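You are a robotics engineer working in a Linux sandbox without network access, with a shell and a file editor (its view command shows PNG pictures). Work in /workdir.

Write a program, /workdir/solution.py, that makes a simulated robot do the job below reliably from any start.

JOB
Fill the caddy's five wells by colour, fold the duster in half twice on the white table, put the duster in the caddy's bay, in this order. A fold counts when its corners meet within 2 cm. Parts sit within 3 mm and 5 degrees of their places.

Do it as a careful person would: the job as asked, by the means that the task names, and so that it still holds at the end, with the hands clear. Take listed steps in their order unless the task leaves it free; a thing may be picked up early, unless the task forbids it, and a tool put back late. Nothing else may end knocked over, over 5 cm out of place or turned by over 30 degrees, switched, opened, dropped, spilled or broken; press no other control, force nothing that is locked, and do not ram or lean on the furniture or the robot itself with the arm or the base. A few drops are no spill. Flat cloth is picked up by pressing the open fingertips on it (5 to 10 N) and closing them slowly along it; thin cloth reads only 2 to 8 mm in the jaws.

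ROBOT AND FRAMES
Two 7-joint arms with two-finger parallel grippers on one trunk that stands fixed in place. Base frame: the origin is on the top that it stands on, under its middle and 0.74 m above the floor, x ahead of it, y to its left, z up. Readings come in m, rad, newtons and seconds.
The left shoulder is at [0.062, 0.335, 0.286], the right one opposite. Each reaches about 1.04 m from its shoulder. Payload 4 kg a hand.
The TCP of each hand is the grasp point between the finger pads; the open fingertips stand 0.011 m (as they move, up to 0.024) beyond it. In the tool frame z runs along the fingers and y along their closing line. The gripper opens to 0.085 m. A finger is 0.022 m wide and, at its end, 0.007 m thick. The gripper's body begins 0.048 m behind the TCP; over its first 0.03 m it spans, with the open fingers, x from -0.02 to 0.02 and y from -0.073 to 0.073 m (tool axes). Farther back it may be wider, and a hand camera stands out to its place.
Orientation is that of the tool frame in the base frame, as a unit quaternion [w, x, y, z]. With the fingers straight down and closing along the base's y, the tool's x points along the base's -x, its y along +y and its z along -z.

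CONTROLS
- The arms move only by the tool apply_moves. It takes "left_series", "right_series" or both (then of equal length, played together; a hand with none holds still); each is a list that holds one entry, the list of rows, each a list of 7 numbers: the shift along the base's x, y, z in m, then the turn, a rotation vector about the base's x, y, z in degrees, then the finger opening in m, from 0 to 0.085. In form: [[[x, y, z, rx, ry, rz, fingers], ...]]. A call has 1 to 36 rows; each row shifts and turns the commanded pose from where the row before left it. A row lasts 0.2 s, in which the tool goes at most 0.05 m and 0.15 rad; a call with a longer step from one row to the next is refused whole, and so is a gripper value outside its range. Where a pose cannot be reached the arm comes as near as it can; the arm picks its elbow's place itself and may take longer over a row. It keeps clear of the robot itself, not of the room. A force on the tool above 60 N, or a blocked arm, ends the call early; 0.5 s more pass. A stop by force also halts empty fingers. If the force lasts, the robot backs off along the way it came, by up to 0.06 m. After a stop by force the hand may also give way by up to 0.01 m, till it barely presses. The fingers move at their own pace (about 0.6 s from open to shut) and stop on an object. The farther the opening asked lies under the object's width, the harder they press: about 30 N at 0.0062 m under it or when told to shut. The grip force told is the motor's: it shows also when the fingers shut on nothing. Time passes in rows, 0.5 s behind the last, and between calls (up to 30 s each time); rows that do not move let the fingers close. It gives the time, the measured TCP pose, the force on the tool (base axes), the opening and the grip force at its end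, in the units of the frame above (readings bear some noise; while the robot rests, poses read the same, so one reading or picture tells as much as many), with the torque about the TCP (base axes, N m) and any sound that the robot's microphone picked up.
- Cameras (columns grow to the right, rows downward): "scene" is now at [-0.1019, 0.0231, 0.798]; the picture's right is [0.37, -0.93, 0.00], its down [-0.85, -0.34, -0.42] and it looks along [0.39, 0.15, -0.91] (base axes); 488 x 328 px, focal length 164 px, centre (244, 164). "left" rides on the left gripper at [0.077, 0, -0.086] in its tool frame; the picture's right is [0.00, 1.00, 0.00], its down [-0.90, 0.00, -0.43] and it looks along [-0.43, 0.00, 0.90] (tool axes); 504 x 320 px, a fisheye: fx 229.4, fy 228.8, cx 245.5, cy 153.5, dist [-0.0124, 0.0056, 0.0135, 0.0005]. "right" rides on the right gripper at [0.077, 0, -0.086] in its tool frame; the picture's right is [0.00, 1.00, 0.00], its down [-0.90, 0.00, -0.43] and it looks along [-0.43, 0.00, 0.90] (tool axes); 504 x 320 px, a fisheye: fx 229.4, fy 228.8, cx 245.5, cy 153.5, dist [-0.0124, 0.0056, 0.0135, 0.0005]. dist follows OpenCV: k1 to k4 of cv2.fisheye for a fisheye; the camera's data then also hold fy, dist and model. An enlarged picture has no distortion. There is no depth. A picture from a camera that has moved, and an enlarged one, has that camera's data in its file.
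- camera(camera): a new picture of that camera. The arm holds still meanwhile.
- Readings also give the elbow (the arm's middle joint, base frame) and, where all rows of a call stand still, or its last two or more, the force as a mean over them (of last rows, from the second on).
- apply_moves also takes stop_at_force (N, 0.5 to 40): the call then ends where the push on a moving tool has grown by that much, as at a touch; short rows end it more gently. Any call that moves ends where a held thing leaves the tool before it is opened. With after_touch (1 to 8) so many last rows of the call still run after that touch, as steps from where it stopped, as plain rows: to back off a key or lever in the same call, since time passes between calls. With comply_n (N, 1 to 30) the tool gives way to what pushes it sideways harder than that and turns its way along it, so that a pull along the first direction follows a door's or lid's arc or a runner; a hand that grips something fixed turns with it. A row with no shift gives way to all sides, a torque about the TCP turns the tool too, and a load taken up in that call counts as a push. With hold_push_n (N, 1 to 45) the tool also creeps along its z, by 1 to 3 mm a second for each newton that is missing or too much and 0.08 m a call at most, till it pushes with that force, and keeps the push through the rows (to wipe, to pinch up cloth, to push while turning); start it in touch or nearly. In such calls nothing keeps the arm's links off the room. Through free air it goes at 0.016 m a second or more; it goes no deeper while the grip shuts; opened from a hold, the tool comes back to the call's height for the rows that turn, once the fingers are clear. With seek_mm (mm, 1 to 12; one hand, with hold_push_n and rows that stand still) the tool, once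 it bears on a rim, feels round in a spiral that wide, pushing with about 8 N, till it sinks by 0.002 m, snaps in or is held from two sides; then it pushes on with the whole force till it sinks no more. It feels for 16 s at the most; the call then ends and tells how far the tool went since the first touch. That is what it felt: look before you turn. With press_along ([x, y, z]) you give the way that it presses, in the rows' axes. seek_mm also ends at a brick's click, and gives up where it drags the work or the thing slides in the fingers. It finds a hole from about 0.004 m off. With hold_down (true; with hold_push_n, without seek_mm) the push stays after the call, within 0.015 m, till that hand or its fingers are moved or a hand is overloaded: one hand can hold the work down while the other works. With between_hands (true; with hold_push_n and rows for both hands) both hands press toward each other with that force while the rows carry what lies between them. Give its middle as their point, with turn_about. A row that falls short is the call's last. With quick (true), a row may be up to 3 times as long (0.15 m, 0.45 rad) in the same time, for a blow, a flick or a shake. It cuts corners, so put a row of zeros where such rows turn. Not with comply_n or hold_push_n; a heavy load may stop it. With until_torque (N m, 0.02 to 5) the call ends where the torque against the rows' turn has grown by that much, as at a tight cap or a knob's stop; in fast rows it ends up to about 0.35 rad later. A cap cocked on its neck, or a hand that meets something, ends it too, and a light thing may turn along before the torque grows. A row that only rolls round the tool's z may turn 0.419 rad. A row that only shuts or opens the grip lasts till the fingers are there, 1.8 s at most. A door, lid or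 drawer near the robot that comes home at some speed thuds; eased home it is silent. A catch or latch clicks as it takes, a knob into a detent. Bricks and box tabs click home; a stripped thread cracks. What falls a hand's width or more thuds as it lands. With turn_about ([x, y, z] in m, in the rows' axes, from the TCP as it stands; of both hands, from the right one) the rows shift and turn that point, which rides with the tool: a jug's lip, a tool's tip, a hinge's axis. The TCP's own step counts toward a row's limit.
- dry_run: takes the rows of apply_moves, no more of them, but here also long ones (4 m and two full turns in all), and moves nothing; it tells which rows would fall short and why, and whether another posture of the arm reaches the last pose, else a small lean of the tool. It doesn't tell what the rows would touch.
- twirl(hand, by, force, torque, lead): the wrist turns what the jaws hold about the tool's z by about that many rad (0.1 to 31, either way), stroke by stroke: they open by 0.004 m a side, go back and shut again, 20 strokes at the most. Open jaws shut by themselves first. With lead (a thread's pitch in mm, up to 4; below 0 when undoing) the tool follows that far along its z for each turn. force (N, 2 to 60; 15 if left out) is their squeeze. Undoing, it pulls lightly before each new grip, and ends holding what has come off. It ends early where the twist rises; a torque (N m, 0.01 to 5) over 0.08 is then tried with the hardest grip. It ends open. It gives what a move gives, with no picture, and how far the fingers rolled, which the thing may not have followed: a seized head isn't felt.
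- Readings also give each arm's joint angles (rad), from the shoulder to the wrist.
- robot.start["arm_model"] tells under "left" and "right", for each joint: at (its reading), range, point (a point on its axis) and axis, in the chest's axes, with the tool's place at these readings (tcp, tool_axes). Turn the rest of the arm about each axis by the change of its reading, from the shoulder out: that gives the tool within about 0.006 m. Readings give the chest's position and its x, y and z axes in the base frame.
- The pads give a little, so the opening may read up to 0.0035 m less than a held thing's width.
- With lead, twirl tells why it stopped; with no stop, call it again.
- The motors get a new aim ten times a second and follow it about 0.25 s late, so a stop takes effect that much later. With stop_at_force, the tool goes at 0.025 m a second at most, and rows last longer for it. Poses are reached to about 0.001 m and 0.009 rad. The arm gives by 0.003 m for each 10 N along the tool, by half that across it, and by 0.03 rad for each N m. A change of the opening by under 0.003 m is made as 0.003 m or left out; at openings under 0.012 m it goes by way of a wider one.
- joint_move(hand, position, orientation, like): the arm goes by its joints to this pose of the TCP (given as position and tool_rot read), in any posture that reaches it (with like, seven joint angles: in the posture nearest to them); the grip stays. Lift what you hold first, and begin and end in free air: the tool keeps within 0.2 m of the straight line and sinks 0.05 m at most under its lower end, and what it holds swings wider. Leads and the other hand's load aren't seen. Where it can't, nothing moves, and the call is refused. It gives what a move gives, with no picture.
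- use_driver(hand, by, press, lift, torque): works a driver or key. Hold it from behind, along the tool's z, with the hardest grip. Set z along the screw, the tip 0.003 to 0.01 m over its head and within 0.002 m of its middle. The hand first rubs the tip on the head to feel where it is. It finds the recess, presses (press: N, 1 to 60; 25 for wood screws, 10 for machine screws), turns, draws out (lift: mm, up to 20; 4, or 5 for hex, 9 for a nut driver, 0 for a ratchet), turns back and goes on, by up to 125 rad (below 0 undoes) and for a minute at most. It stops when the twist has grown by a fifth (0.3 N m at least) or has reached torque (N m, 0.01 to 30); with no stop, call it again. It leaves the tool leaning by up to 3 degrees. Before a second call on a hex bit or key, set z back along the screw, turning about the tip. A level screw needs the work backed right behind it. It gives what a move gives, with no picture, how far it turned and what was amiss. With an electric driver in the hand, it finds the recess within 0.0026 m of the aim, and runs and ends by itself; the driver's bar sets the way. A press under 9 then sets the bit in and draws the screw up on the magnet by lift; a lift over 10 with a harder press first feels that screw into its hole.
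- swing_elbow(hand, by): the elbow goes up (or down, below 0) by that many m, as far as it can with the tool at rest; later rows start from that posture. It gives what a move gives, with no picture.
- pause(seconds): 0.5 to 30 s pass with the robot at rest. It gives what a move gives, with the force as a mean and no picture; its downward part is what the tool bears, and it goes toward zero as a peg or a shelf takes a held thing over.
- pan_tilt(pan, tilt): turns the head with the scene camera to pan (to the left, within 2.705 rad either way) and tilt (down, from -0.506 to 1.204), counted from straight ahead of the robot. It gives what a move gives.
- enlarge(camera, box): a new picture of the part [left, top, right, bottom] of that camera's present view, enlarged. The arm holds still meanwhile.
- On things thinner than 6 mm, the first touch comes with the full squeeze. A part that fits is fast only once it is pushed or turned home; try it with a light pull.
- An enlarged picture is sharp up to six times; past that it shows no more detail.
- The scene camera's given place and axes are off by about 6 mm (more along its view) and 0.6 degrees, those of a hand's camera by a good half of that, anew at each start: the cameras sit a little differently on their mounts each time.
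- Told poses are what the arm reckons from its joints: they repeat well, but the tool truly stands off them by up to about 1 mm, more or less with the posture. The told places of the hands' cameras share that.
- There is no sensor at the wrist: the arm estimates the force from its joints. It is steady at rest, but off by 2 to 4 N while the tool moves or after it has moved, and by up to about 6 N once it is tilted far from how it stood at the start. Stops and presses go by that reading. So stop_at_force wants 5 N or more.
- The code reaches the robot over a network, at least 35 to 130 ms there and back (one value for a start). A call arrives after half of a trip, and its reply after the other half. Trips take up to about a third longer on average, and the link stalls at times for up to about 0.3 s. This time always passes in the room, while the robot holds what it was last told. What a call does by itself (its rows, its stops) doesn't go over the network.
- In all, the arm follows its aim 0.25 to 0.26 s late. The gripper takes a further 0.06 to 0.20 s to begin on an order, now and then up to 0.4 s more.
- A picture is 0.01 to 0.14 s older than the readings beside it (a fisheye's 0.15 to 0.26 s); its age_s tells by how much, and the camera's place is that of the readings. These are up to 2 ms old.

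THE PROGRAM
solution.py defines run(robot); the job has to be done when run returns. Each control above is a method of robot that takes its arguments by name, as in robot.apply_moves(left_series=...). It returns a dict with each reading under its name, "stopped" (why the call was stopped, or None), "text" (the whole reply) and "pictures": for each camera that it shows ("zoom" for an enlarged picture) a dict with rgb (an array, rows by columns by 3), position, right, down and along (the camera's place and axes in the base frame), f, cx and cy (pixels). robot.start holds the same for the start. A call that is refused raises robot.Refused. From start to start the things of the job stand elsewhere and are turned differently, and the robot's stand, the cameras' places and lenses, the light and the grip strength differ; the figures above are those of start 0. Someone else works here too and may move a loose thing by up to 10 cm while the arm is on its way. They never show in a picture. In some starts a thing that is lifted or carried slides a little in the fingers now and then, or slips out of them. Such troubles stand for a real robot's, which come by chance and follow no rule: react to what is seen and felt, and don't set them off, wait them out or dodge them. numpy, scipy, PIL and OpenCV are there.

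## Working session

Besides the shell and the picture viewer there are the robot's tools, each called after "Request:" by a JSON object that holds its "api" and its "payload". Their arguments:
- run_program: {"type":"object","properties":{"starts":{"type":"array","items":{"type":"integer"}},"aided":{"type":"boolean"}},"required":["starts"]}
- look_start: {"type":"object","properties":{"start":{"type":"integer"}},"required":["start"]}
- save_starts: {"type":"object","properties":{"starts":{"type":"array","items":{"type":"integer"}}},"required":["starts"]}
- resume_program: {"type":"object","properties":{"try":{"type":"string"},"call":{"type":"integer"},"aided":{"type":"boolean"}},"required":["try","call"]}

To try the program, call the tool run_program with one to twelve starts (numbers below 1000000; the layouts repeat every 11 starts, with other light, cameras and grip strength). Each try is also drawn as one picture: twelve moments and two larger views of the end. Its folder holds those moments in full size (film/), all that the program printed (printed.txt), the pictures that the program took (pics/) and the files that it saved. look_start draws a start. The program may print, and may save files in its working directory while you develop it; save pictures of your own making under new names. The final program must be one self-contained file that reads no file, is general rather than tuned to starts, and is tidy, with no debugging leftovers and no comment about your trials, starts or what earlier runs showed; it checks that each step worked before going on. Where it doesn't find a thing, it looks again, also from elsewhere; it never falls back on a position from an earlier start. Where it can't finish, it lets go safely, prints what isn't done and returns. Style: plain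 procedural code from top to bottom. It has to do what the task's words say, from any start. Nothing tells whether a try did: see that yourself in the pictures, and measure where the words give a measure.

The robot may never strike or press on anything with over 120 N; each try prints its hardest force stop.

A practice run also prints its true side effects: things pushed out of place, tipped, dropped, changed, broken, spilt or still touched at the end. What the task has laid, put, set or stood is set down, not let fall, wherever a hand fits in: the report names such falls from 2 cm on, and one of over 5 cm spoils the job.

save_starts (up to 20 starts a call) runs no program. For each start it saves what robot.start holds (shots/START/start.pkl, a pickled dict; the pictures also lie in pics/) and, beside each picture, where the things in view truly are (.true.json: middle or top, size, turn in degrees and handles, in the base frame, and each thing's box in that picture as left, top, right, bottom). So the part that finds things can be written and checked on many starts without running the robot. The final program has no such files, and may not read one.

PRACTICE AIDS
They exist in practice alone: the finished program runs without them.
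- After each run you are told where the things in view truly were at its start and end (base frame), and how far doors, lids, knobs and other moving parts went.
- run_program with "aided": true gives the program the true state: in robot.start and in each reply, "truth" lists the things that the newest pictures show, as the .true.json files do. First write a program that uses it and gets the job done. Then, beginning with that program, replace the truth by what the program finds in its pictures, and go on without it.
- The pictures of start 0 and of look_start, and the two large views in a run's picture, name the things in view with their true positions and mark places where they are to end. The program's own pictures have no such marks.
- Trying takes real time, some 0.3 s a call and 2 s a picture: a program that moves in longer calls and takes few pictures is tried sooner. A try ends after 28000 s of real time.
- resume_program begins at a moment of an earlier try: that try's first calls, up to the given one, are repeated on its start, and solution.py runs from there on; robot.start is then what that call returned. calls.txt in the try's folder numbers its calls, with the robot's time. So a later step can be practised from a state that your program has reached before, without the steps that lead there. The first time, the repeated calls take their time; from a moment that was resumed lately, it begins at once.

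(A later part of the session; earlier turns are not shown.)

```bash
cd /workdir; wc -l src/*.py; cat src/a_head.py src/b_arm.py
```

```text
    55 src/a_head.py
   428 src/b_arm.py
   161 src/c_see.py
   141 src/d_table.py
   300 src/e_find.py
   433 src/f_wells.py
   283 src/g_duster.py
   386 src/h_cloth.py
   591 src/i_fold.py
    60 src/z_run.py
  2838 total
"""Fill the caddy's wells by colour, spread and fold the duster, lay it in the caddy's bay."""
import collections
import itertools

import cv2
import numpy as np
from scipy import ndimage, optimize
from scipy.spatial.distance import cdist
from scipy.spatial.transform import Rotation

HANDS = ("left", "right")
OPEN = 0.085
UP = np.array([0.0, 0.0, 1.0])

# What the program knows at the moment: the robot, its last readings and what it has seen.
S = {}


class Stuck(Exception):
    """A step that cannot be finished."""


def unit(v):
    v = np.asarray(v, float)
    return v / (np.linalg.norm(v) + 1e-12)


def wrap(deg):
    return (deg + 180.0) % 360.0 - 180.0


def heading(v):
    return np.degrees(np.arctan2(v[1], v[0]))


def toward(deg):
    return np.array([np.cos(np.radians(deg)), np.sin(np.radians(deg))])


def left_of(way):
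    return np.array([-way[1], way[0]])


def turned(points, turn):
    return points @ np.array([toward(turn), toward(turn + 90)])


def at(xy, z):
    return np.array([xy[0], xy[1], z], float)


def other(hand):
    return HANDS[1 - HANDS.index(hand)]


# ---------------------------------------------------------------- arms
# A pose is [x, y, z, yaw, lean, side, opening]: the camera's side of the tool faces the heading
# yaw, the wrist leans that way by lean and sideways by side (degrees). Yaw is not wrapped, so that
# it also tells how the wrist is wound.

UPPER_ARM, FOREARM, WRIST_TO_TCP = 0.421, 0.314, 0.3095
CELL = 0.01
MAP_X, MAP_Y = np.arange(-0.3, 0.85, CELL), np.arange(-0.95, 0.96, CELL)
MAP = np.dstack(np.meshgrid(MAP_X, MAP_Y, indexing="ij"))
POST = [([0.01, 0, 0], [0.01, 0, 0.09], 0.05), ([0, 0, 0.1], [-0.08, 0, 0.7], 0.035)]


def make_pose(xy, z, yaw, lean=0.0, side=0.0, opening=OPEN):
    return np.array([xy[0], xy[1], z, yaw, lean, side, opening], float)


def changed(pose, shift=(0, 0, 0), z=None, opening=None):
    new = pose.copy()
    new[:len(shift)] += shift
    if z is not None:
        new[2] = z
    if opening is not None:
        new[6] = opening
    return new


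def axes_of(pose):
    return Rotation.from_euler("ZYX", pose[..., 3:6], degrees=True).as_matrix() * [1.0, -1.0, -1.0]


def tipping(way, angle):
    """The turn that tips an upright tool so that its wrist leads along way."""
    return Rotation.from_rotvec(np.cross(UP, at(way, 0)) * np.radians(angle)).as_matrix()


def oriented(pose, axes):
    """The pose with the tool's axes replaced, its yaw wound as before."""
    yaw, lean, side = Rotation.from_matrix(axes * [1, -1, -1]).as_euler("ZYX", degrees=True)
    return make_pose(pose, pose[2], pose[3] + wrap(yaw - pose[3]), lean, side, pose[6])


def wrist_of(pose):
    return pose[..., :3] - WRIST_TO_TCP * axes_of(pose)[..., 2]


def bearing(hand, pose):
    """Heading of the wrist as seen from the shoulder."""
    return heading(wrist_of(pose) - S["shoulder"][hand])


def wound(hand, pose):
    """The same pose with the yaw at which the wrist is wound least."""
    new = pose.copy()
    new[3] = bearing(hand, pose) + wrap(pose[3] - bearing(hand, pose))
    return new


def measured_axes(hand):
    w, x, y, z = S["now"][hand + "_tool_rot"]
    return Rotation.from_quat([x, y, z, w]).as_matrix()


def measured(hand):
    """The pose that the readings give, with the opening last asked."""
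    pose = oriented(S["aim"][hand], measured_axes(hand))
    pose[:3] = S["now"][hand + "_position"]
    return pose


def resync(hand):
    """Takes the aim from the readings and the winding from the last joint."""
    pose = measured(hand)
    roll = np.degrees(S["now"][hand + "_joint angles"][6]) * (-1 if hand == "left" else 1)
    expected = bearing(hand, pose) + roll
    pose[3] = expected + wrap(pose[3] - expected)
    S["aim"][hand] = pose


def posture(hand, poses):
    """Elbow, wrist and the room left to the joint limits (below 0: out of reach), elbow up."""
    poses = np.atleast_2d(poses)
    shoulder, axes, wrist = S["shoulder"][hand], axes_of(poses), wrist_of(poses)
    span = wrist - shoulder
    length, flat = np.linalg.norm(span, axis=1), np.hypot(span[:, 0], span[:, 1])
    cosine = (UPPER_ARM ** 2 + length ** 2 - FOREARM ** 2) / (2 * UPPER_ARM * length)
    rise = np.arctan2(span[:, 2], flat) + np.arccos(np.clip(cosine, -1, 1))
    out = span * [1, 1, 0] / flat[:, None]
    elbow = shoulder + UPPER_ARM * (out * np.cos(rise)[:, None] + UP * np.sin(rise)[:, None])
    forearm = (wrist - elbow) / FOREARM
    bent = np.arccos(np.clip(np.sum(forearm * axes[:, :, 2], axis=1), -1, 1))
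    hinge = np.cross(forearm, axes[:, :, 2])
    outward = np.cross(axes[:, :, 2], hinge)
    roll = np.degrees(np.arctan2(np.sum(outward * axes[:, :, 1], axis=1), np.sum(outward * axes[:, :, 0], axis=1)))
    nominal = poses[:, 3] - heading(span.T)
    roll = np.radians(nominal + wrap(roll - nominal))
    room = np.min([(length - 0.255) * 5, (0.715 - length) * 5, (flat - 0.12) * 5, 1.97 - bent, bent - 0.2,
                   2.85 - np.abs(roll)], axis=0)
    return elbow, wrist, room


def tool_balls(opening):
    """Balls (x, y, z, radius in the tool frame) that cover the fingers, the gripper and its camera."""
    finger, knuckle = opening / 2 + 0.004, 0.035 + opening * 0.25
    balls = [(0, s * finger, z, 0.011) for s in (-1, 1) for z in (0.012, -0.005)]
    balls += [(0, s * (finger + 0.008), -0.028, 0.015) for s in (-1, 1)]
    balls += [(0, s * knuckle, z, 0.02) for s in (-1, 0, 1) for z in (-0.068, -0.09)]
    balls += [(0.08, s * 0.012, -0.098, 0.024) for s in (-1, 1)] + [(0.05, 0, -0.13, 0.03)]
    balls += [(0, 0, z, 0.045) for z in (-0.12, -0.17, -0.22, -0.27, -0.31)]
    return np.array(balls)


def to_segment(points, a, b):
    a, b = np.asarray(a, float), np.asarray(b, float)
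    along = np.sum((points - a) * (b - a), axis=-1) / (np.sum((b - a) ** 2, axis=-1) + 1e-12)
    return np.linalg.norm(points - a - np.clip(along, 0, 1)[..., None] * (b - a), axis=-1)


def balls_at(poses, load=0.0):
    """The tool's balls at poses; load is how far something in the jaws hangs below the TCP."""
    poses = np.atleast_2d(poses)
    balls = tool_balls(poses[:, 6].max())
    centres = poses[:, None, :3] + np.einsum("nij,kj->nki", axes_of(poses), balls[:, :3])
    radii = balls[:, 3]
    if load:
        centres = np.concatenate([centres, poses[:, None, :3] - UP * (load - 0.02)], axis=1)
        radii = np.append(radii, 0.02)
    return centres, radii


def gap_to_robot(hand, poses, load=0.0):
    """For each pose, the arm's gap to the post, the arms' feet and its own upper arm."""
    centres, radii = balls_at(poses, load)
    elbow, wrist, _ = posture(hand, poses)
    shoulder = S["shoulder"][hand]
    parts = POST + [(s * [1, 1, 0], s, 0.052) for s in S["shoulder"].values()]
    gaps = [(to_segment(centres, a, b) - r - radii).min(1) for a, b, r in parts]
    gaps.append((to_segment(centres, shoulder, elbow[:, None]) - 0.05 - radii).min(1))
    links = np.concatenate([np.linspace(elbow, wrist, 6), np.linspace(elbow, shoulder, 6)])
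    gaps += [to_segment(links, a, b).min(0) - r - 0.05 for a, b, r in POST]
    return np.min(gaps, axis=0)


def arm_balls(hand, poses):
    """Balls that cover the whole arm at each of the poses."""
    centres, radii = balls_at(poses)
    elbow, wrist, _ = posture(hand, poses)
    links = np.concatenate([np.linspace(elbow, wrist, 6), np.linspace(elbow, S["shoulder"][hand], 7)])
    return np.concatenate([centres, links.transpose(1, 0, 2)], axis=1), np.append(radii, [0.05] * 13)


def gap_between(poses):
    """The gap between the two arms, for each of the poses of both; none where one would lie across the other."""
    (a, a_radii), (b, b_radii) = (arm_balls(hand, poses[hand]) for hand in HANDS)
    gaps = (np.linalg.norm(a[:, :, None] - b[:, None], axis=3) - a_radii[:, None] - b_radii).min((1, 2))
    wrists = [wrist_of(poses[hand]) for hand in HANDS]
    swapped = [wrap(heading((wrists[0] - shoulder).T) - heading((wrists[1] - shoulder).T)) < 0 for shoulder in S["shoulder"].values()]
    return np.where(swapped[0] & swapped[1], -1, gaps)


def gaps_crosswise(poses):
    """The gap between the two arms, for each pose of the left one (rows) with each of the right one."""
    (a, a_radii), (b, b_radii) = (arm_balls(hand, poses[hand]) for hand in HANDS)
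    apart = cdist(a.reshape(-1, 3), b.reshape(-1, 3)).reshape(a.shape[:2] + b.shape[:2])
    return ((apart - a_radii[:, None, None]).min(1) - b_radii).min(2)


def beside_things(poses, things, load):
    """The tool's balls, the things (x, y, radius, height) near them and the level gaps between them."""
    centres, radii = balls_at(poses, load)
    flat = centres[..., :2].reshape(-1, 2)
    things = np.vstack([things, [9, 9, 0, 0]])
    near = np.all((things[:, :2] > flat.min(0) - 0.12) & (things[:, :2] < flat.max(0) + 0.12), axis=1)
    things = things[near | (things[:, 0] == 9)]
    beside = np.hypot(centres[:, :, None, 0] - things[:, 0], centres[:, :, None, 1] - things[:, 1]) - things[:, 2]
    return centres, radii, things, np.maximum(beside, 0)


def gap_to_things(poses, things, load=0.0):
    """Least gap between the tool at poses and things."""
    centres, radii, things, beside = beside_things(poses, things, load)
    return (np.hypot(beside, np.maximum(centres[:, :, None, 2] - things[:, 3], 0)) - radii[:, None]).min()


def gap_to_table(poses):
    """For each pose, the least height over the table of the gripper's body, its camera and the wrist."""
    centres, radii = balls_at(poses)
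    return (centres[:, 6:, 2] - radii[6:]).min(1)


def lowest_clear(poses, things, load, margins):
    """For each pose, the lowest z at which the tool passes over the things with the margin."""
    centres, radii, things, beside = beside_things(poses, things, load)
    over = (radii[None, :, None] + margins[:, None, None]) ** 2 - beside ** 2
    needed = np.where(over > 0, things[:, 3] + np.sqrt(np.maximum(over, 0)), -1).max(2)
    return (needed - centres[..., 2]).max(1) + poses[:, 2]


def fits(hand, poses, things, room=0.02, gap=0.01):
    """Whether the arm reaches all the poses without touching anything."""
    return (posture(hand, poses)[2].min() > room and gap_to_robot(hand, poses).min() > gap
            and gap_to_things(poses, things) > gap)


def line(start, end, step=0.04, turn=7.5):
    """Poses a row apart from start (left out) to end; the opening is set at once."""
    angle = np.degrees(Rotation.from_matrix(axes_of(start).T @ axes_of(end)).magnitude())
    angle = max(angle, np.abs(end - start)[3:6].max())
    count = max(1, int(np.ceil(max(np.linalg.norm((end - start)[:3]) / step, angle / turn) - 1e-6)))
    poses = np.linspace(start, end, count + 1)[1:]
    poses[:, 6] = end[6]
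    return poses


def through(start, stops, step=0.04):
    stops = [start] + list(stops)
    return np.concatenate([line(a, b, step) for a, b in zip(stops, stops[1:])])


def together(start, stops, step=0.02):
    """Poses a row apart for the hands in stops, which reach each stop at the same time."""
    paths = {hand: [] for hand in stops[0]}
    for stop in stops:
        count = max(len(line(start[hand], stop[hand], step)) for hand in paths)
        for hand in paths:
            paths[hand].append(np.linspace(changed(start[hand], opening=stop[hand][6]), stop[hand], count + 1)[1:])
        start = stop
    return {hand: np.concatenate(parts) for hand, parts in paths.items()}


def paced(poses, step, turn=0.135):
    """The way through poses (the first one left out), cut into rows of equal effort."""
    axes = axes_of(poses)
    turns = Rotation.from_matrix(axes[1:] @ axes[:-1].transpose(0, 2, 1)).magnitude()
    effort = np.maximum(np.linalg.norm(np.diff(poses[:, :3], axis=0), axis=1) / step, turns / turn)
    effort = np.concatenate([[0], np.cumsum(effort + 1e-9)])
    marks = np.linspace(0, effort[-1], int(np.ceil(effort[-1])) + 1)[1:]
    rows = np.array([np.interp(marks, effort, column) for column in poses.T]).T
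    rows[:, 6] = poses[-1, 6]
    return rows


def rows_of(start, poses):
    chain = np.vstack([start, poses])
    axes = axes_of(chain)
    turns = Rotation.from_matrix(axes[1:] @ axes[:-1].transpose(0, 2, 1)).as_rotvec(degrees=True)
    return np.hstack([np.diff(chain[:, :3], axis=0), turns, np.clip(chain[1:, 6:], 0, OPEN)]).tolist()


def series_of(paths, rows):
    return {hand + "_series": [rows_of(S["aim"][hand], poses[rows])] for hand, poses in paths.items()}


def padded(paths):
    """The paths made equally long by waiting at their ends, and that length."""
    count = max(len(poses) for poses in paths.values())
    return {hand: np.vstack([poses] + [poses[-1]] * (count - len(poses))) for hand, poses in paths.items()}, count


def in_reach(paths):
    """Asks the robot whether the hands can follow the paths from where they stand."""
    paths, count = padded(paths)
    try:
        reply = S["robot"].dry_run(**series_of(paths, np.round(np.linspace(0, count - 1, min(count, 36))).astype(int)))
    except S["robot"].Refused:
        return False
    return "fall short" not in reply["text"]


def play(paths, **options):
    """Plays the poses of one or both hands; tells whether they got to the end."""
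    paths, count = padded(paths)
    for part in np.array_split(np.arange(count), -(-count // 36)):
        S["now"] = S["robot"].apply_moves(**series_of(paths, part), **options)
        arrived = not S["now"]["stopped"]
        for hand, poses in paths.items():
            S["aim"][hand] = poses[part[-1]].copy()
            off = np.abs(measured(hand) - S["aim"][hand])
            missed = off[:3].max() > 0.008 or off[3:6].max() > 3
            if S["now"]["stopped"] or missed or "hold_push_n" in options:
                S["aim"][hand] = measured(hand)
            arrived = arrived and not missed
        if not arrived:
            return False
    return True


def move(hand, *stops, step=0.04, **options):
    return play({hand: through(S["aim"][hand], stops, step)}, **options)


def move_together(*stops, step=0.02, **options):
    return play(together(S["aim"], stops, step), **options)


def grip(hand, opening):
    return move(hand, changed(S["aim"][hand], opening=opening))


def width(hand):
    return S["now"][hand + "_width"]


def rest(seconds=0.5):
    S["now"] = S["robot"].pause(seconds=seconds)


def route(hand, start, goal, shape, things, load, least):
    """A clear way round the shoulder, as low as may be, or None; shape bends it and twists the tool."""
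    shoulder = S["shoulder"][hand][:2]
    a, b = start[:2] - shoulder, goal[:2] - shoulder
    t = np.linspace(0, 1, 31)
    bump = np.sin(np.pi * t)
    radius = np.linalg.norm(a) * (1 - t) + np.linalg.norm(b) * t + bump * (shape[0] * (1 - t) + shape[1] * t)
    poses = np.linspace(start, goal, len(t))
    poses[:, :2] = shoulder + radius[:, None] * toward(heading(a) * (1 - t) + heading(b) * t).T
    poses[:, 3] += bump * shape[2]
    poses[:, 6] = max(start[6], goal[6], width(hand))
    ease = np.minimum(1, 5 * bump)
    if S["wall"]:
        centres, radii = balls_at(poses)
        poses[1:-1, 0] -= np.maximum((centres[..., 0] + radii).max(1) + 0.005 + 0.019 * ease - S["edge"], 0)[1:-1]
    z = np.maximum(lowest_clear(poses, things, load, 0.003 + 0.019 * ease), least)
    z[[0, -1]] = np.maximum(z[[0, -1]], [start[2], goal[2]])
    run = np.concatenate([[0], np.cumsum(np.linalg.norm(np.diff(poses[:, :2], axis=0), axis=1))])
    for _ in range(12):
        poses[:, 2] = (ndimage.maximum_filter1d(z, 3) - np.abs(run[:, None] - run) * (1.0 if load else 0.4)).max(1)
        if poses[:, 2].max() > 0.5:
            return None
        tight = (posture(hand, poses)[2] < 0.03 * ease - 0.03) | (gap_to_robot(hand, poses, load) < 0.022 * ease - 0.01)
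        if not tight[1:-1].any():
            apart = gap_between({hand: poses, other(hand): S["aim"][other(hand)]}) > 0.025 * ease - 0.01
            return np.vstack([start, poses, goal]) if apart[1:-1].all() else None
        z = np.where(tight, poses[:, 2] + 0.025, z)
    return None


def travel(hand, goal, load=0.0, least=0.1, step=0.042, things=None):
    """Takes the hand to goal by a clear way; a load is kept low over open table. Tells if it got there."""
    start = S["aim"][hand]
    things = obstacles() if things is None else things
    far = np.linalg.norm(goal[:2] - start[:2]) > 0.1
    bends = (0.0, -0.14, -0.07, 0.07, 0.14) if load and far else (0.0,)
    ways = []
    for shapes in (itertools.product(bends, bends, (0, -50, 50) if load and far else (0,)),
                   ((b, b, twist) for b in (0.0, -0.08, 0.08, 0.16) for twist in (0, -45, 45))):
        for shape in shapes:
            poses = route(hand, start, goal, shape, things, load, least)
            if poses is not None:
                poses = paced(poses, step, 0.1 if load else 0.135)
                ways.append((len(poses) + (drop_risk(poses, load) if load else 0), poses))
        if ways and (load or min(way[1][:, 2].max() for way in ways) < max(start[2], goal[2]) + 0.08):
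            break
    for _, poses in sorted(ways, key=lambda way: way[0])[:5]:
        if in_reach({hand: poses}):
            return play({hand: poses})
    return False


def travel_together(goals, least, things):
    """Takes the hands to their goals, at the same time where their ways allow it. Tells if they got there."""
    def way(hand, bend, wait):
        poses = route(hand, S["aim"][hand], goals[hand], (bend, bend, 0), things, 0.0, least)
        return None if poses is None else np.vstack([S["aim"][hand]] * wait + [paced(poses, 0.042)])

    for waits in ((0, 0), (10, 0), (0, 10)) if len(goals) == 2 else ():
        for bends in sorted(itertools.product((0, -0.1, 0.1), repeat=2), key=lambda bends: np.abs(bends).sum()):
            ways = {hand: way(hand, bend, wait) for hand, bend, wait in zip(goals, bends, waits)}
            if all(poses is not None for poses in ways.values()) and gap_between(padded(ways)[0]).min() > 0.008 and in_reach(ways):
                return play(ways)
    left_over = [hand for hand, goal in goals.items() if not travel(hand, goal, least=least, things=things)]
    return all(travel(hand, goals[hand], least=least, things=things) for hand in left_over)


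def parked(hand):
    s = 1 if hand == "left" else -1
    return make_pose(S["shoulder"][hand][:2] + 0.3 * toward(60 * s), 0.38, 75 * s, -10, opening=S["aim"][hand][6])


def draw_in(hand):
    """Lifts the hand and draws it in before its shoulder, where the arm has room to swing."""
    now, shoulder = S["aim"][hand], S["shoulder"][hand][:2]
    move(hand, changed(now, z=max(now[2], 0.33)))
    move(hand, make_pose(shoulder + 0.36 * toward(np.clip(heading(now[:2] - shoulder), -35, 35)), 0.39, now[3], opening=now[6]))


def unwind(hand):
    """Parks the arm by its joints, elbow up and wrist unwound; tells whether that could be done."""
    goal, s = parked(hand), -1 if hand == "left" else 1
    x, y, z, w = Rotation.from_matrix(axes_of(goal)).as_quat()
    first = s * np.radians(bearing(hand, goal))
    try:
        S["now"] = S["robot"].joint_move(hand=hand, position=goal[:3].tolist(), orientation=[w, x, y, z],
                                         like=[first, 0.2, 0, 1.5, 0, 1.4, s * np.radians(goal[3]) - first])
    except S["robot"].Refused:
        return False
    resync(hand)
    return True


def raise_elbow(hand):
    """Swings the elbow up again where it has wandered off to the side."""
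    if np.linalg.norm(posture(hand, S["aim"][hand])[0][0] - S["now"][hand + "_elbow"]) > 0.06:
        trace("elbow", hand, posture(hand, S["aim"][hand])[0][0], S["now"][hand + "_elbow"])
        try:
            S["now"] = S["robot"].swing_elbow(hand=hand, by=0.3)
        except S["robot"].Refused:
            pass


def park(*hands):
    """Takes the hands up and aside, out of the head camera's view of the table's middle."""
    def away():
        return [hand for hand in hands if np.abs(S["aim"][hand] - parked(hand))[:3].max() > 0.01]

    for hand in away():
        raise_elbow(hand)
    travel_together({hand: parked(hand) for hand in away()}, 0.14, obstacles())
    for hand in away():
        trace("hard to park", hand, S["aim"][hand])
        draw_in(hand)
    for hand in away():
        if not travel(hand, parked(hand)) and not unwind(hand):
            raise Stuck(f"the {hand} arm can't get out of the way")
    for hand in hands:
        joints = S["now"][hand + "_joint angles"]
        if not -0.35 < joints[1] < 0.1 or abs(joints[4]) > 1:
            trace("unwind", hand, joints, unwind(hand), S["now"][hand + "_joint angles"])
```

```bash
cd /workdir; cat src/g_duster.py
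```

```text
# ---------------------------------------------------------------- seeing the duster

SIDE = 0.309
FINE = 0.001
PACE = 0.002  # from one point of a stretch of hem to the next


def duster_patch(pic, places, z):
    """Which of the places belong to the largest orange patch on the table."""
    orange = (from_above(pic, colour_map(pic, "orange"), places, z) > 0.5) & (places[..., 0] < S["edge"] + (0.01 if S["wall"] else 0.1))
    labels, count = ndimage.label(orange)
    if not count:
        return orange
    return ndimage.binary_fill_holes(labels == 1 + np.argmax(np.bincount(labels[orange])[1:]))


def map_duster(pic, spots, z):
    """What the picture shows round the spots, seen from above: places, the duster's patch and its shade."""
    low, high = spots.min(0) - 0.04, spots.max(0) + 0.04
    places = np.dstack(np.meshgrid(np.arange(low[0], high[0], FINE), np.arange(low[1], high[1], FINE), indexing="ij"))
    shade = np.log(from_above(pic, pic["balanced"][..., 1], places, z, 1.0) + 0.02).astype(np.float32)
    seen = {"pic": pic, "level": z, "places": places, "patch": duster_patch(pic, places, z), "shade": shade}
    return dict(seen, corners=find_corners(seen))


def see_duster(z=0.002):
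    """Maps the duster with the head's camera, or with a hand's where that can't see it."""
    for hand, place in [("scene", None)] + [(h, (0.2, y)) for y in (0, 0.3, -0.3) for h in HANDS]:
        if hand == "scene" or view(hand, at(place, 0), 0.45, 10, (0, 40, -40)):
            wide = look(hand, [[x, y, 0] for x in (-0.15, 0.65) for y in (-0.6, 0.6)] if hand == "scene" else None)
            spots = MAP[duster_patch(wide, MAP, z)]
            if len(spots) > 50:
                close = look(hand, [around(spot, 0.03, z, z) for spot in spots[::5]])
                return map_duster(close, spots, z)
    raise Stuck("the duster was not found on the table")


def nudged(image, shift):
    """The map as seen shift (in cells) further on."""
    return cv2.warpAffine(image, np.array([[1, 0, -shift[1]], [0, 1, -shift[0]]], float), image.shape[::-1],
                          borderMode=cv2.BORDER_REPLICATE)


def along_line(image, way, first, last):
    """The map's mean from first to last cells along way."""
    steps = np.arange(first, last + 1, 2)
    return sum(nudged(image, way * step) for step in steps) / len(steps)


def read_map(seen, image, spots):
    return ndimage.map_coordinates(image, np.moveaxis((spots - seen["places"][0, 0]) / FINE, -1, 0), order=1, mode="nearest")


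def free_depth(seen, tip, inward):
    """How far in from a corner's tip the cloth lies smooth."""
    depths = np.arange(0.018, 0.08, 0.002)
    spots = tip + depths[:, None, None] * inward + np.linspace(-0.006, 0.006, 5)[:, None] * left_of(inward)
    shade = read_map(seen, ndimage.gaussian_filter(seen["shade"], 1.5), spots)
    rough = ((np.abs(shade - np.median(shade[:4])) > 0.2) | (read_map(seen, seen["patch"] * 1.0, spots) < 0.5)).any(1)
    return depths[np.argmax(rough)] if rough.any() else depths[-1]


def find_corners(seen):
    """The duster's corners that show, where two dark hems end at a right angle, the clearest first."""
    shade, patch = ndimage.gaussian_filter(seen["shade"], 0.8), seen["patch"].astype(np.float32)
    turns = np.arange(0, 360, 10)
    arms = np.zeros((2, len(turns)) + patch.shape, np.float32)
    for k, turn in enumerate(turns):
        way = toward(turn)
        across = left_of(way) * 5.5
        inner, outer = nudged(shade, across) - shade, nudged(shade, -across) - shade
        hem = np.clip(np.minimum(np.minimum(inner, outer + 0.08), 0.95 - inner) / 0.28, 0, 1) * patch * nudged(patch, across)
        for side, sign in enumerate((1, -1)):
            beyond = along_line(hem, sign * way, -15, -7)
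            arms[side, (k + side * 18) % 36] = along_line(hem, sign * way, 7, 25) - 0.5 * beyond
    scores = np.array([np.minimum(arms[0], np.roll(arms[1], -spread, axis=0)) - 0.04 * abs(spread - 9) for spread in (8, 9, 10)])
    best = scores.max((0, 1))
    corners = []
    for i, j in np.argwhere((best == ndimage.maximum_filter(best, 21)) & (best > 0.45)):
        spread, k = np.unravel_index(np.argmax(scores[:, :, i, j]), scores.shape[:2])
        inward = toward(turns[k] + 40 + 5 * spread)
        tip = seen["places"][i, j] - 0.0035 * inward
        outside = np.round([i, j] + 11 * toward(heading(inward) + np.array([-110, 110, 180])).T).astype(int)
        bare = 1 - patch[tuple(np.clip(outside, 0, np.array(patch.shape) - 1).T)].mean()
        if all(np.linalg.norm(tip - corner["tip"]) > 0.01 for corner in corners):
            corners.append({"tip": tip, "inward": inward, "clear": best[i, j], "bare": bare, "depth": free_depth(seen, tip, inward)})
    return sorted(corners, key=lambda corner: -corner["clear"])


def outline_of(seen):
    """The points of the duster's outline, the way into the cloth at each, and which lie on the dark hem."""
    contours, _ = cv2.findContours(seen["patch"].astype(np.uint8), cv2.RETR_EXTERNAL, cv2.CHAIN_APPROX_NONE)
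    outline = seen["places"][0, 0] + max(contours, key=len)[:, 0, ::-1] * FINE
    inward = toward(heading((np.roll(outline, -8, axis=0) - np.roll(outline, 8, axis=0)).T) + 90).T
    shades = [read_map(seen, seen["shade"], outline + depth * inward) for depth in (0.002, 0.01)]
    return outline, inward, ndimage.median_filter(shades[1] - shades[0], 9, mode="wrap") > 0.22


def hem_runs(seen):
    """The unbroken stretches of hem on the duster's outline, anticlockwise: points, ways along, and how far in it lies smooth."""
    outline = ndimage.gaussian_filter1d(outline_of(seen)[0], 2, axis=0, mode="wrap")
    length = np.append(0, np.cumsum(np.linalg.norm(np.diff(outline, axis=0), axis=1)))
    points = np.array([np.interp(np.arange(0, length[-1], PACE), length, column) for column in outline.T]).T
    ways = toward(heading((np.roll(points, -3, axis=0) - np.roll(points, 3, axis=0)).T)).T
    spots = points + np.arange(72)[:, None, None] * FINE * left_of(ways.T).T
    shade = read_map(seen, ndimage.gaussian_filter(seen["shade"], 0.6), spots)
    step = (shade[5:11] - shade[1:7] - np.abs(shade[9:15] - shade[5:11])).max(0)
    crossed = np.median(np.abs(np.roll(shade, 1, axis=1) - np.roll(shade, -1, axis=1))[8:16], axis=0) > 0.14
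    bent = np.sum(np.roll(ways, 7, axis=0) * np.roll(ways, -7, axis=0), axis=1) < 0.62
    good = ndimage.median_filter(step > 0.17, 11, mode="wrap") & ~crossed & ~bent
    rough = (np.abs(shade[12:] - shade[9:-3]) > 0.16) | (read_map(seen, seen["patch"] * 1.0, spots[12:]) < 0.5)
    free = (10 + np.where(rough.any(0), rough.argmax(0), len(rough))) * FINE
    order = np.roll(np.arange(len(good)), -np.argmin(good))
    labels, count = ndimage.label(good[order])
    runs = [order[labels == k + 1] for k in range(count)]
    return [{"points": points[run], "ways": ways[run], "free": free[run]} for run in runs if len(run) > 20]


def four_corners(seen, hemmed=False):
    """Where the sides of a four-sided patch meet, anticlockwise: the tip and the ways to the next and the last corner.

    With hemmed, only the hem counts as a side. A corner whose sides don't show is None.
    """
    outline, inward, hem = outline_of(seen)
    box = cv2.boxPoints(cv2.minAreaRect((outline * 1000).astype(np.float32))).astype(float) / 1000
    box = box[np.argsort(heading((box - box.mean(0)).T))]
    corners = []
    for k, rough in enumerate(box):
        sides, lines = [box[k - 3] - rough, box[k - 1] - rough], []
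        for side, across in (sides, sides[::-1]):
            along, off = (outline - rough) @ unit(side), (outline - rough) @ unit(across)
            near = (along > 0.025) & (along < 0.48 * np.linalg.norm(side)) & (off < 0.045) & (inward @ unit(across) > 0.9)
            points = outline[near & (hem | (not hemmed))]
            if len(points) > 0.14 * np.linalg.norm(side) / FINE:
                fit = cv2.fitLine((points * 1000).astype(np.float32), cv2.DIST_HUBER, 0, 0.01, 0.01).ravel().astype(float)
                lines.append((fit[:2] * np.sign(fit[:2] @ side), fit[2:] / 1000))
        if len(lines) < 2 or abs(lines[0][0] @ lines[1][0]) > 0.4:
            corners.append(None)
            continue
        tip = np.linalg.solve([left_of(way) for way, _ in lines], [left_of(way) @ point for way, point in lines])
        corners.append({"tip": tip, "ways": [way for way, _ in lines]})
    return corners


def judged(seen, tip, inward):
    """The corner that belongs at tip, with how it lies: flat, rough, or hidden under the cloth."""
    near = [(np.linalg.norm(corner["tip"] - tip), corner["clear"], corner["inward"] @ inward) for corner in seen["corners"]]
    outline, _, hem = outline_of(seen)
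    apart = np.linalg.norm(outline - tip, axis=1)
    if any(off < 0.012 and clear > 0.9 and square_on > 0.9 for off, clear, square_on in near):
        lies, close = "flat", outline[apart < apart.min() + 0.015]
        tip = close[np.argsort(close @ inward)[:3]].mean(0)
    elif (any(off < 0.09 and clear > 0.8 or off < 0.007 for off, clear, _ in near)
          or hem[apart < apart.min() + 0.012].mean() > 0.8):
        lies = "rough"
    else:
        lies = "hidden"
    return {"tip": tip, "inward": inward, "lies": lies}


def sheet_corners(seen):
    """The judged corners of a duster that lies nearly open, as far as their hems show."""
    corners = four_corners(seen, hemmed=True) if share_open(seen) > 0.85 else []
    return [judged(seen, corner["tip"], unit(sum(corner["ways"]))) for corner in corners if corner]


def creases_of(seen, tips):
    """The two pairs of facing edge middles, each with the way in from there, by which a flat duster can be folded."""
    outline, middles = outline_of(seen)[0], []
    for a, b in zip(tips, np.roll(tips, -1, axis=0)):
        middle, inward = (a + b) / 2, left_of(unit(b - a))
        near = outline[np.argsort(np.linalg.norm(outline - middle, axis=1))[:20]]
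        middles.append({"spot": middle + inward * np.mean((near - middle) @ inward), "inward": inward})
    return sorted(zip(middles, middles[2:]), key=lambda pair: abs(pair[0]["inward"][0]))


def slackest(corners):
    """The two corners of the open duster that lie too close to each other by the most, and by how much."""
    tips = np.array([corner["tip"] for corner in corners])
    skew = np.linalg.norm(tips[0] - tips[2]) - np.linalg.norm(tips[1] - tips[3])
    lacks = [(SIDE - side, k, k - 3) for k, side in enumerate(sides_of(tips))] + [(0.66 * skew, 1, 3), (-0.66 * skew, 0, 2)]
    lack, a, b = max(lacks)
    return [corners[a], corners[b]], lack


def sides_of(corners):
    return np.linalg.norm(np.roll(corners, -1, axis=0) - corners, axis=1)


def share_open(seen):
    return seen["patch"].sum() * (FINE / SIDE) ** 2


def unmoved(seen):
    """Whether the head's camera shows no cloth beside the place where the duster was seen."""
    if seen["pic"]["camera"] != "scene":
        return True
    spots = seen["places"][seen["patch"]][::400]
    places = square(spots.mean(0), 0.33, 0.002)
    pic = look("scene", [around(spot, 0.07) for spot in spots])
    now, before = (from_above(p, colour_map(p, "orange"), places, 0.002) > 0.5 for p in (pic, seen["pic"]))
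    value = from_above(pic, pic["hsv"][..., 2], places, 0.002)
    now &= value > 0.5 * np.median(value[before])
    new = now & ~ndimage.binary_dilation(before, iterations=2) & (places[..., 0] < S["edge"] - 0.005)
    new &= ndimage.binary_propagation(now & before, mask=now)
    trace("unmoved", new.sum(), now.sum())
    return new.sum() < 60


def folded_corners(seen, way):
    """The corners of the folded duster, anticlockwise, first the two of the side that faces way; None if it isn't four-sided."""
    corners = four_corners(seen)
    if None in corners:
        return None
    tips = np.array([corner["tip"] for corner in corners])
    return np.roll(tips, -np.argmax((tips + np.roll(tips, -1, axis=0)) @ way), axis=0)


def moved(corners, place, turn, share=1.0):
    """The corners on that share of the way on which their middle goes to place and they turn."""
    middle = corners.mean(0)
    return middle + share * (place - middle) + turned(corners - middle, share * turn)


def refitted(seen, corners, usable):
    """The corners of the folded duster, moved to fit the usable points of its outline; None if they don't."""
    def misses(shift):
        tips = moved(corners, shift[:2], shift[2])
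        return np.min([to_segment(outline, a, b) for a, b in zip(tips, np.roll(tips, 1, axis=0))], axis=0)

    outline = outline_of(seen)[0][::3]
    outline = outline[usable(outline)]
    if len(outline) < 40:
        return None
    best = optimize.least_squares(misses, [*corners.mean(0), 0], loss="soft_l1", f_scale=0.002, x_scale=[0.001, 0.001, 0.3]).x
    trace("refit", best, np.percentile(misses(best), [50, 85, 100]), moved(corners, best[:2], best[2]).round(3).tolist())
    return moved(corners, best[:2], best[2]) if np.percentile(misses(best), 85) < 0.006 else None


def found_again(seen, corners):
    """The corners of the folded duster, which may have been slid and may hang over the table's edge; None if its shape has changed."""
    return refitted(seen, moved(corners, seen["places"][seen["patch"]].mean(0), 0), lambda points: beyond_edges(points) < -0.008)


def dragged(corners, out):
    """The corners of the folded duster, which is held on the side of out, going by the part of it that still lies flat."""
    limit = (corners @ out).min() + 0.1
    seen = map_duster(look("scene", [around(corner, 0.05) for corner in corners]), corners, 0.005)
    tips = refitted(seen, corners, lambda points: points @ out < limit) if seen["patch"].any() else None
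    return corners if tips is None else tips


def layer_gap(seen, corner):
    """How far apart the tips of the layers look at the pack's free corner. The top layer's ends where a hem or a crease begins."""
    places, patch, out = seen["places"], seen["patch"], -corner["inward"]
    red, green = (from_above(seen["pic"], seen["pic"]["balanced"][..., k], places, seen["level"]) + 0.002 for k in (0, 1))
    tint, smooth = ndimage.gaussian_filter(green / red, 0.6), ndimage.gaussian_gradient_magnitude(np.log(red + 0.02), 1.2) < 0.05
    inner = patch & (np.linalg.norm(places - corner["tip"] + 0.075 * out, axis=2) < 0.02)
    if not inner.any():
        return np.inf
    hem = patch & (tint < np.median(tint[patch]) - 0.04)
    labels, _ = ndimage.label(ndimage.binary_opening(patch & smooth & ~hem))
    top, cloth = places[labels == 1 + np.argmax(np.bincount(labels[inner], minlength=2)[1:])], places[patch]
    end = top[np.argsort(top @ out)[-3:]].mean(0)
    hemmed = all(np.sum(np.linalg.norm(places[hem] - end - turned(0.014 * out, turn), axis=1) < 0.007) > 15 for turn in (-118, 118))
    tips = [end + 0.007 * out] + [cloth[np.argmax(cloth @ turned(out, turn))] for turn in (-32, 32)]
    trace("tips", np.array(tips).round(4).tolist(), hemmed)
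    return cdist(tips, tips).max() if hemmed and cdist(tips, [corner["tip"]]).min() < 0.025 else np.inf


def corner_gap(seen, corner):
    """The gap between the layers' tips as a hand's camera sees it aslant from outside, so that standing up counts too."""
    tip, z = corner["tip"], seen["level"]
    middle = tip + 0.025 * corner["inward"]
    for off, hand in itertools.product((180, 150, 210, 120, 240), sorted(HANDS, key=lambda hand: np.linalg.norm(S["shoulder"][hand][:2] - tip))):
        if view(hand, at(tip, z), 0.22, 30, [heading(corner["inward"]) + off - heading(tip - S["shoulder"][hand][:2])]):
            seen = map_duster(look(hand, around(middle, 0.075, z, z)), around(middle, 0.02)[:, :2], z)
            break
    gap = layer_gap(seen, corner)
    trace("gap", gap, hand, off, tip, corner["inward"])
    return gap
```

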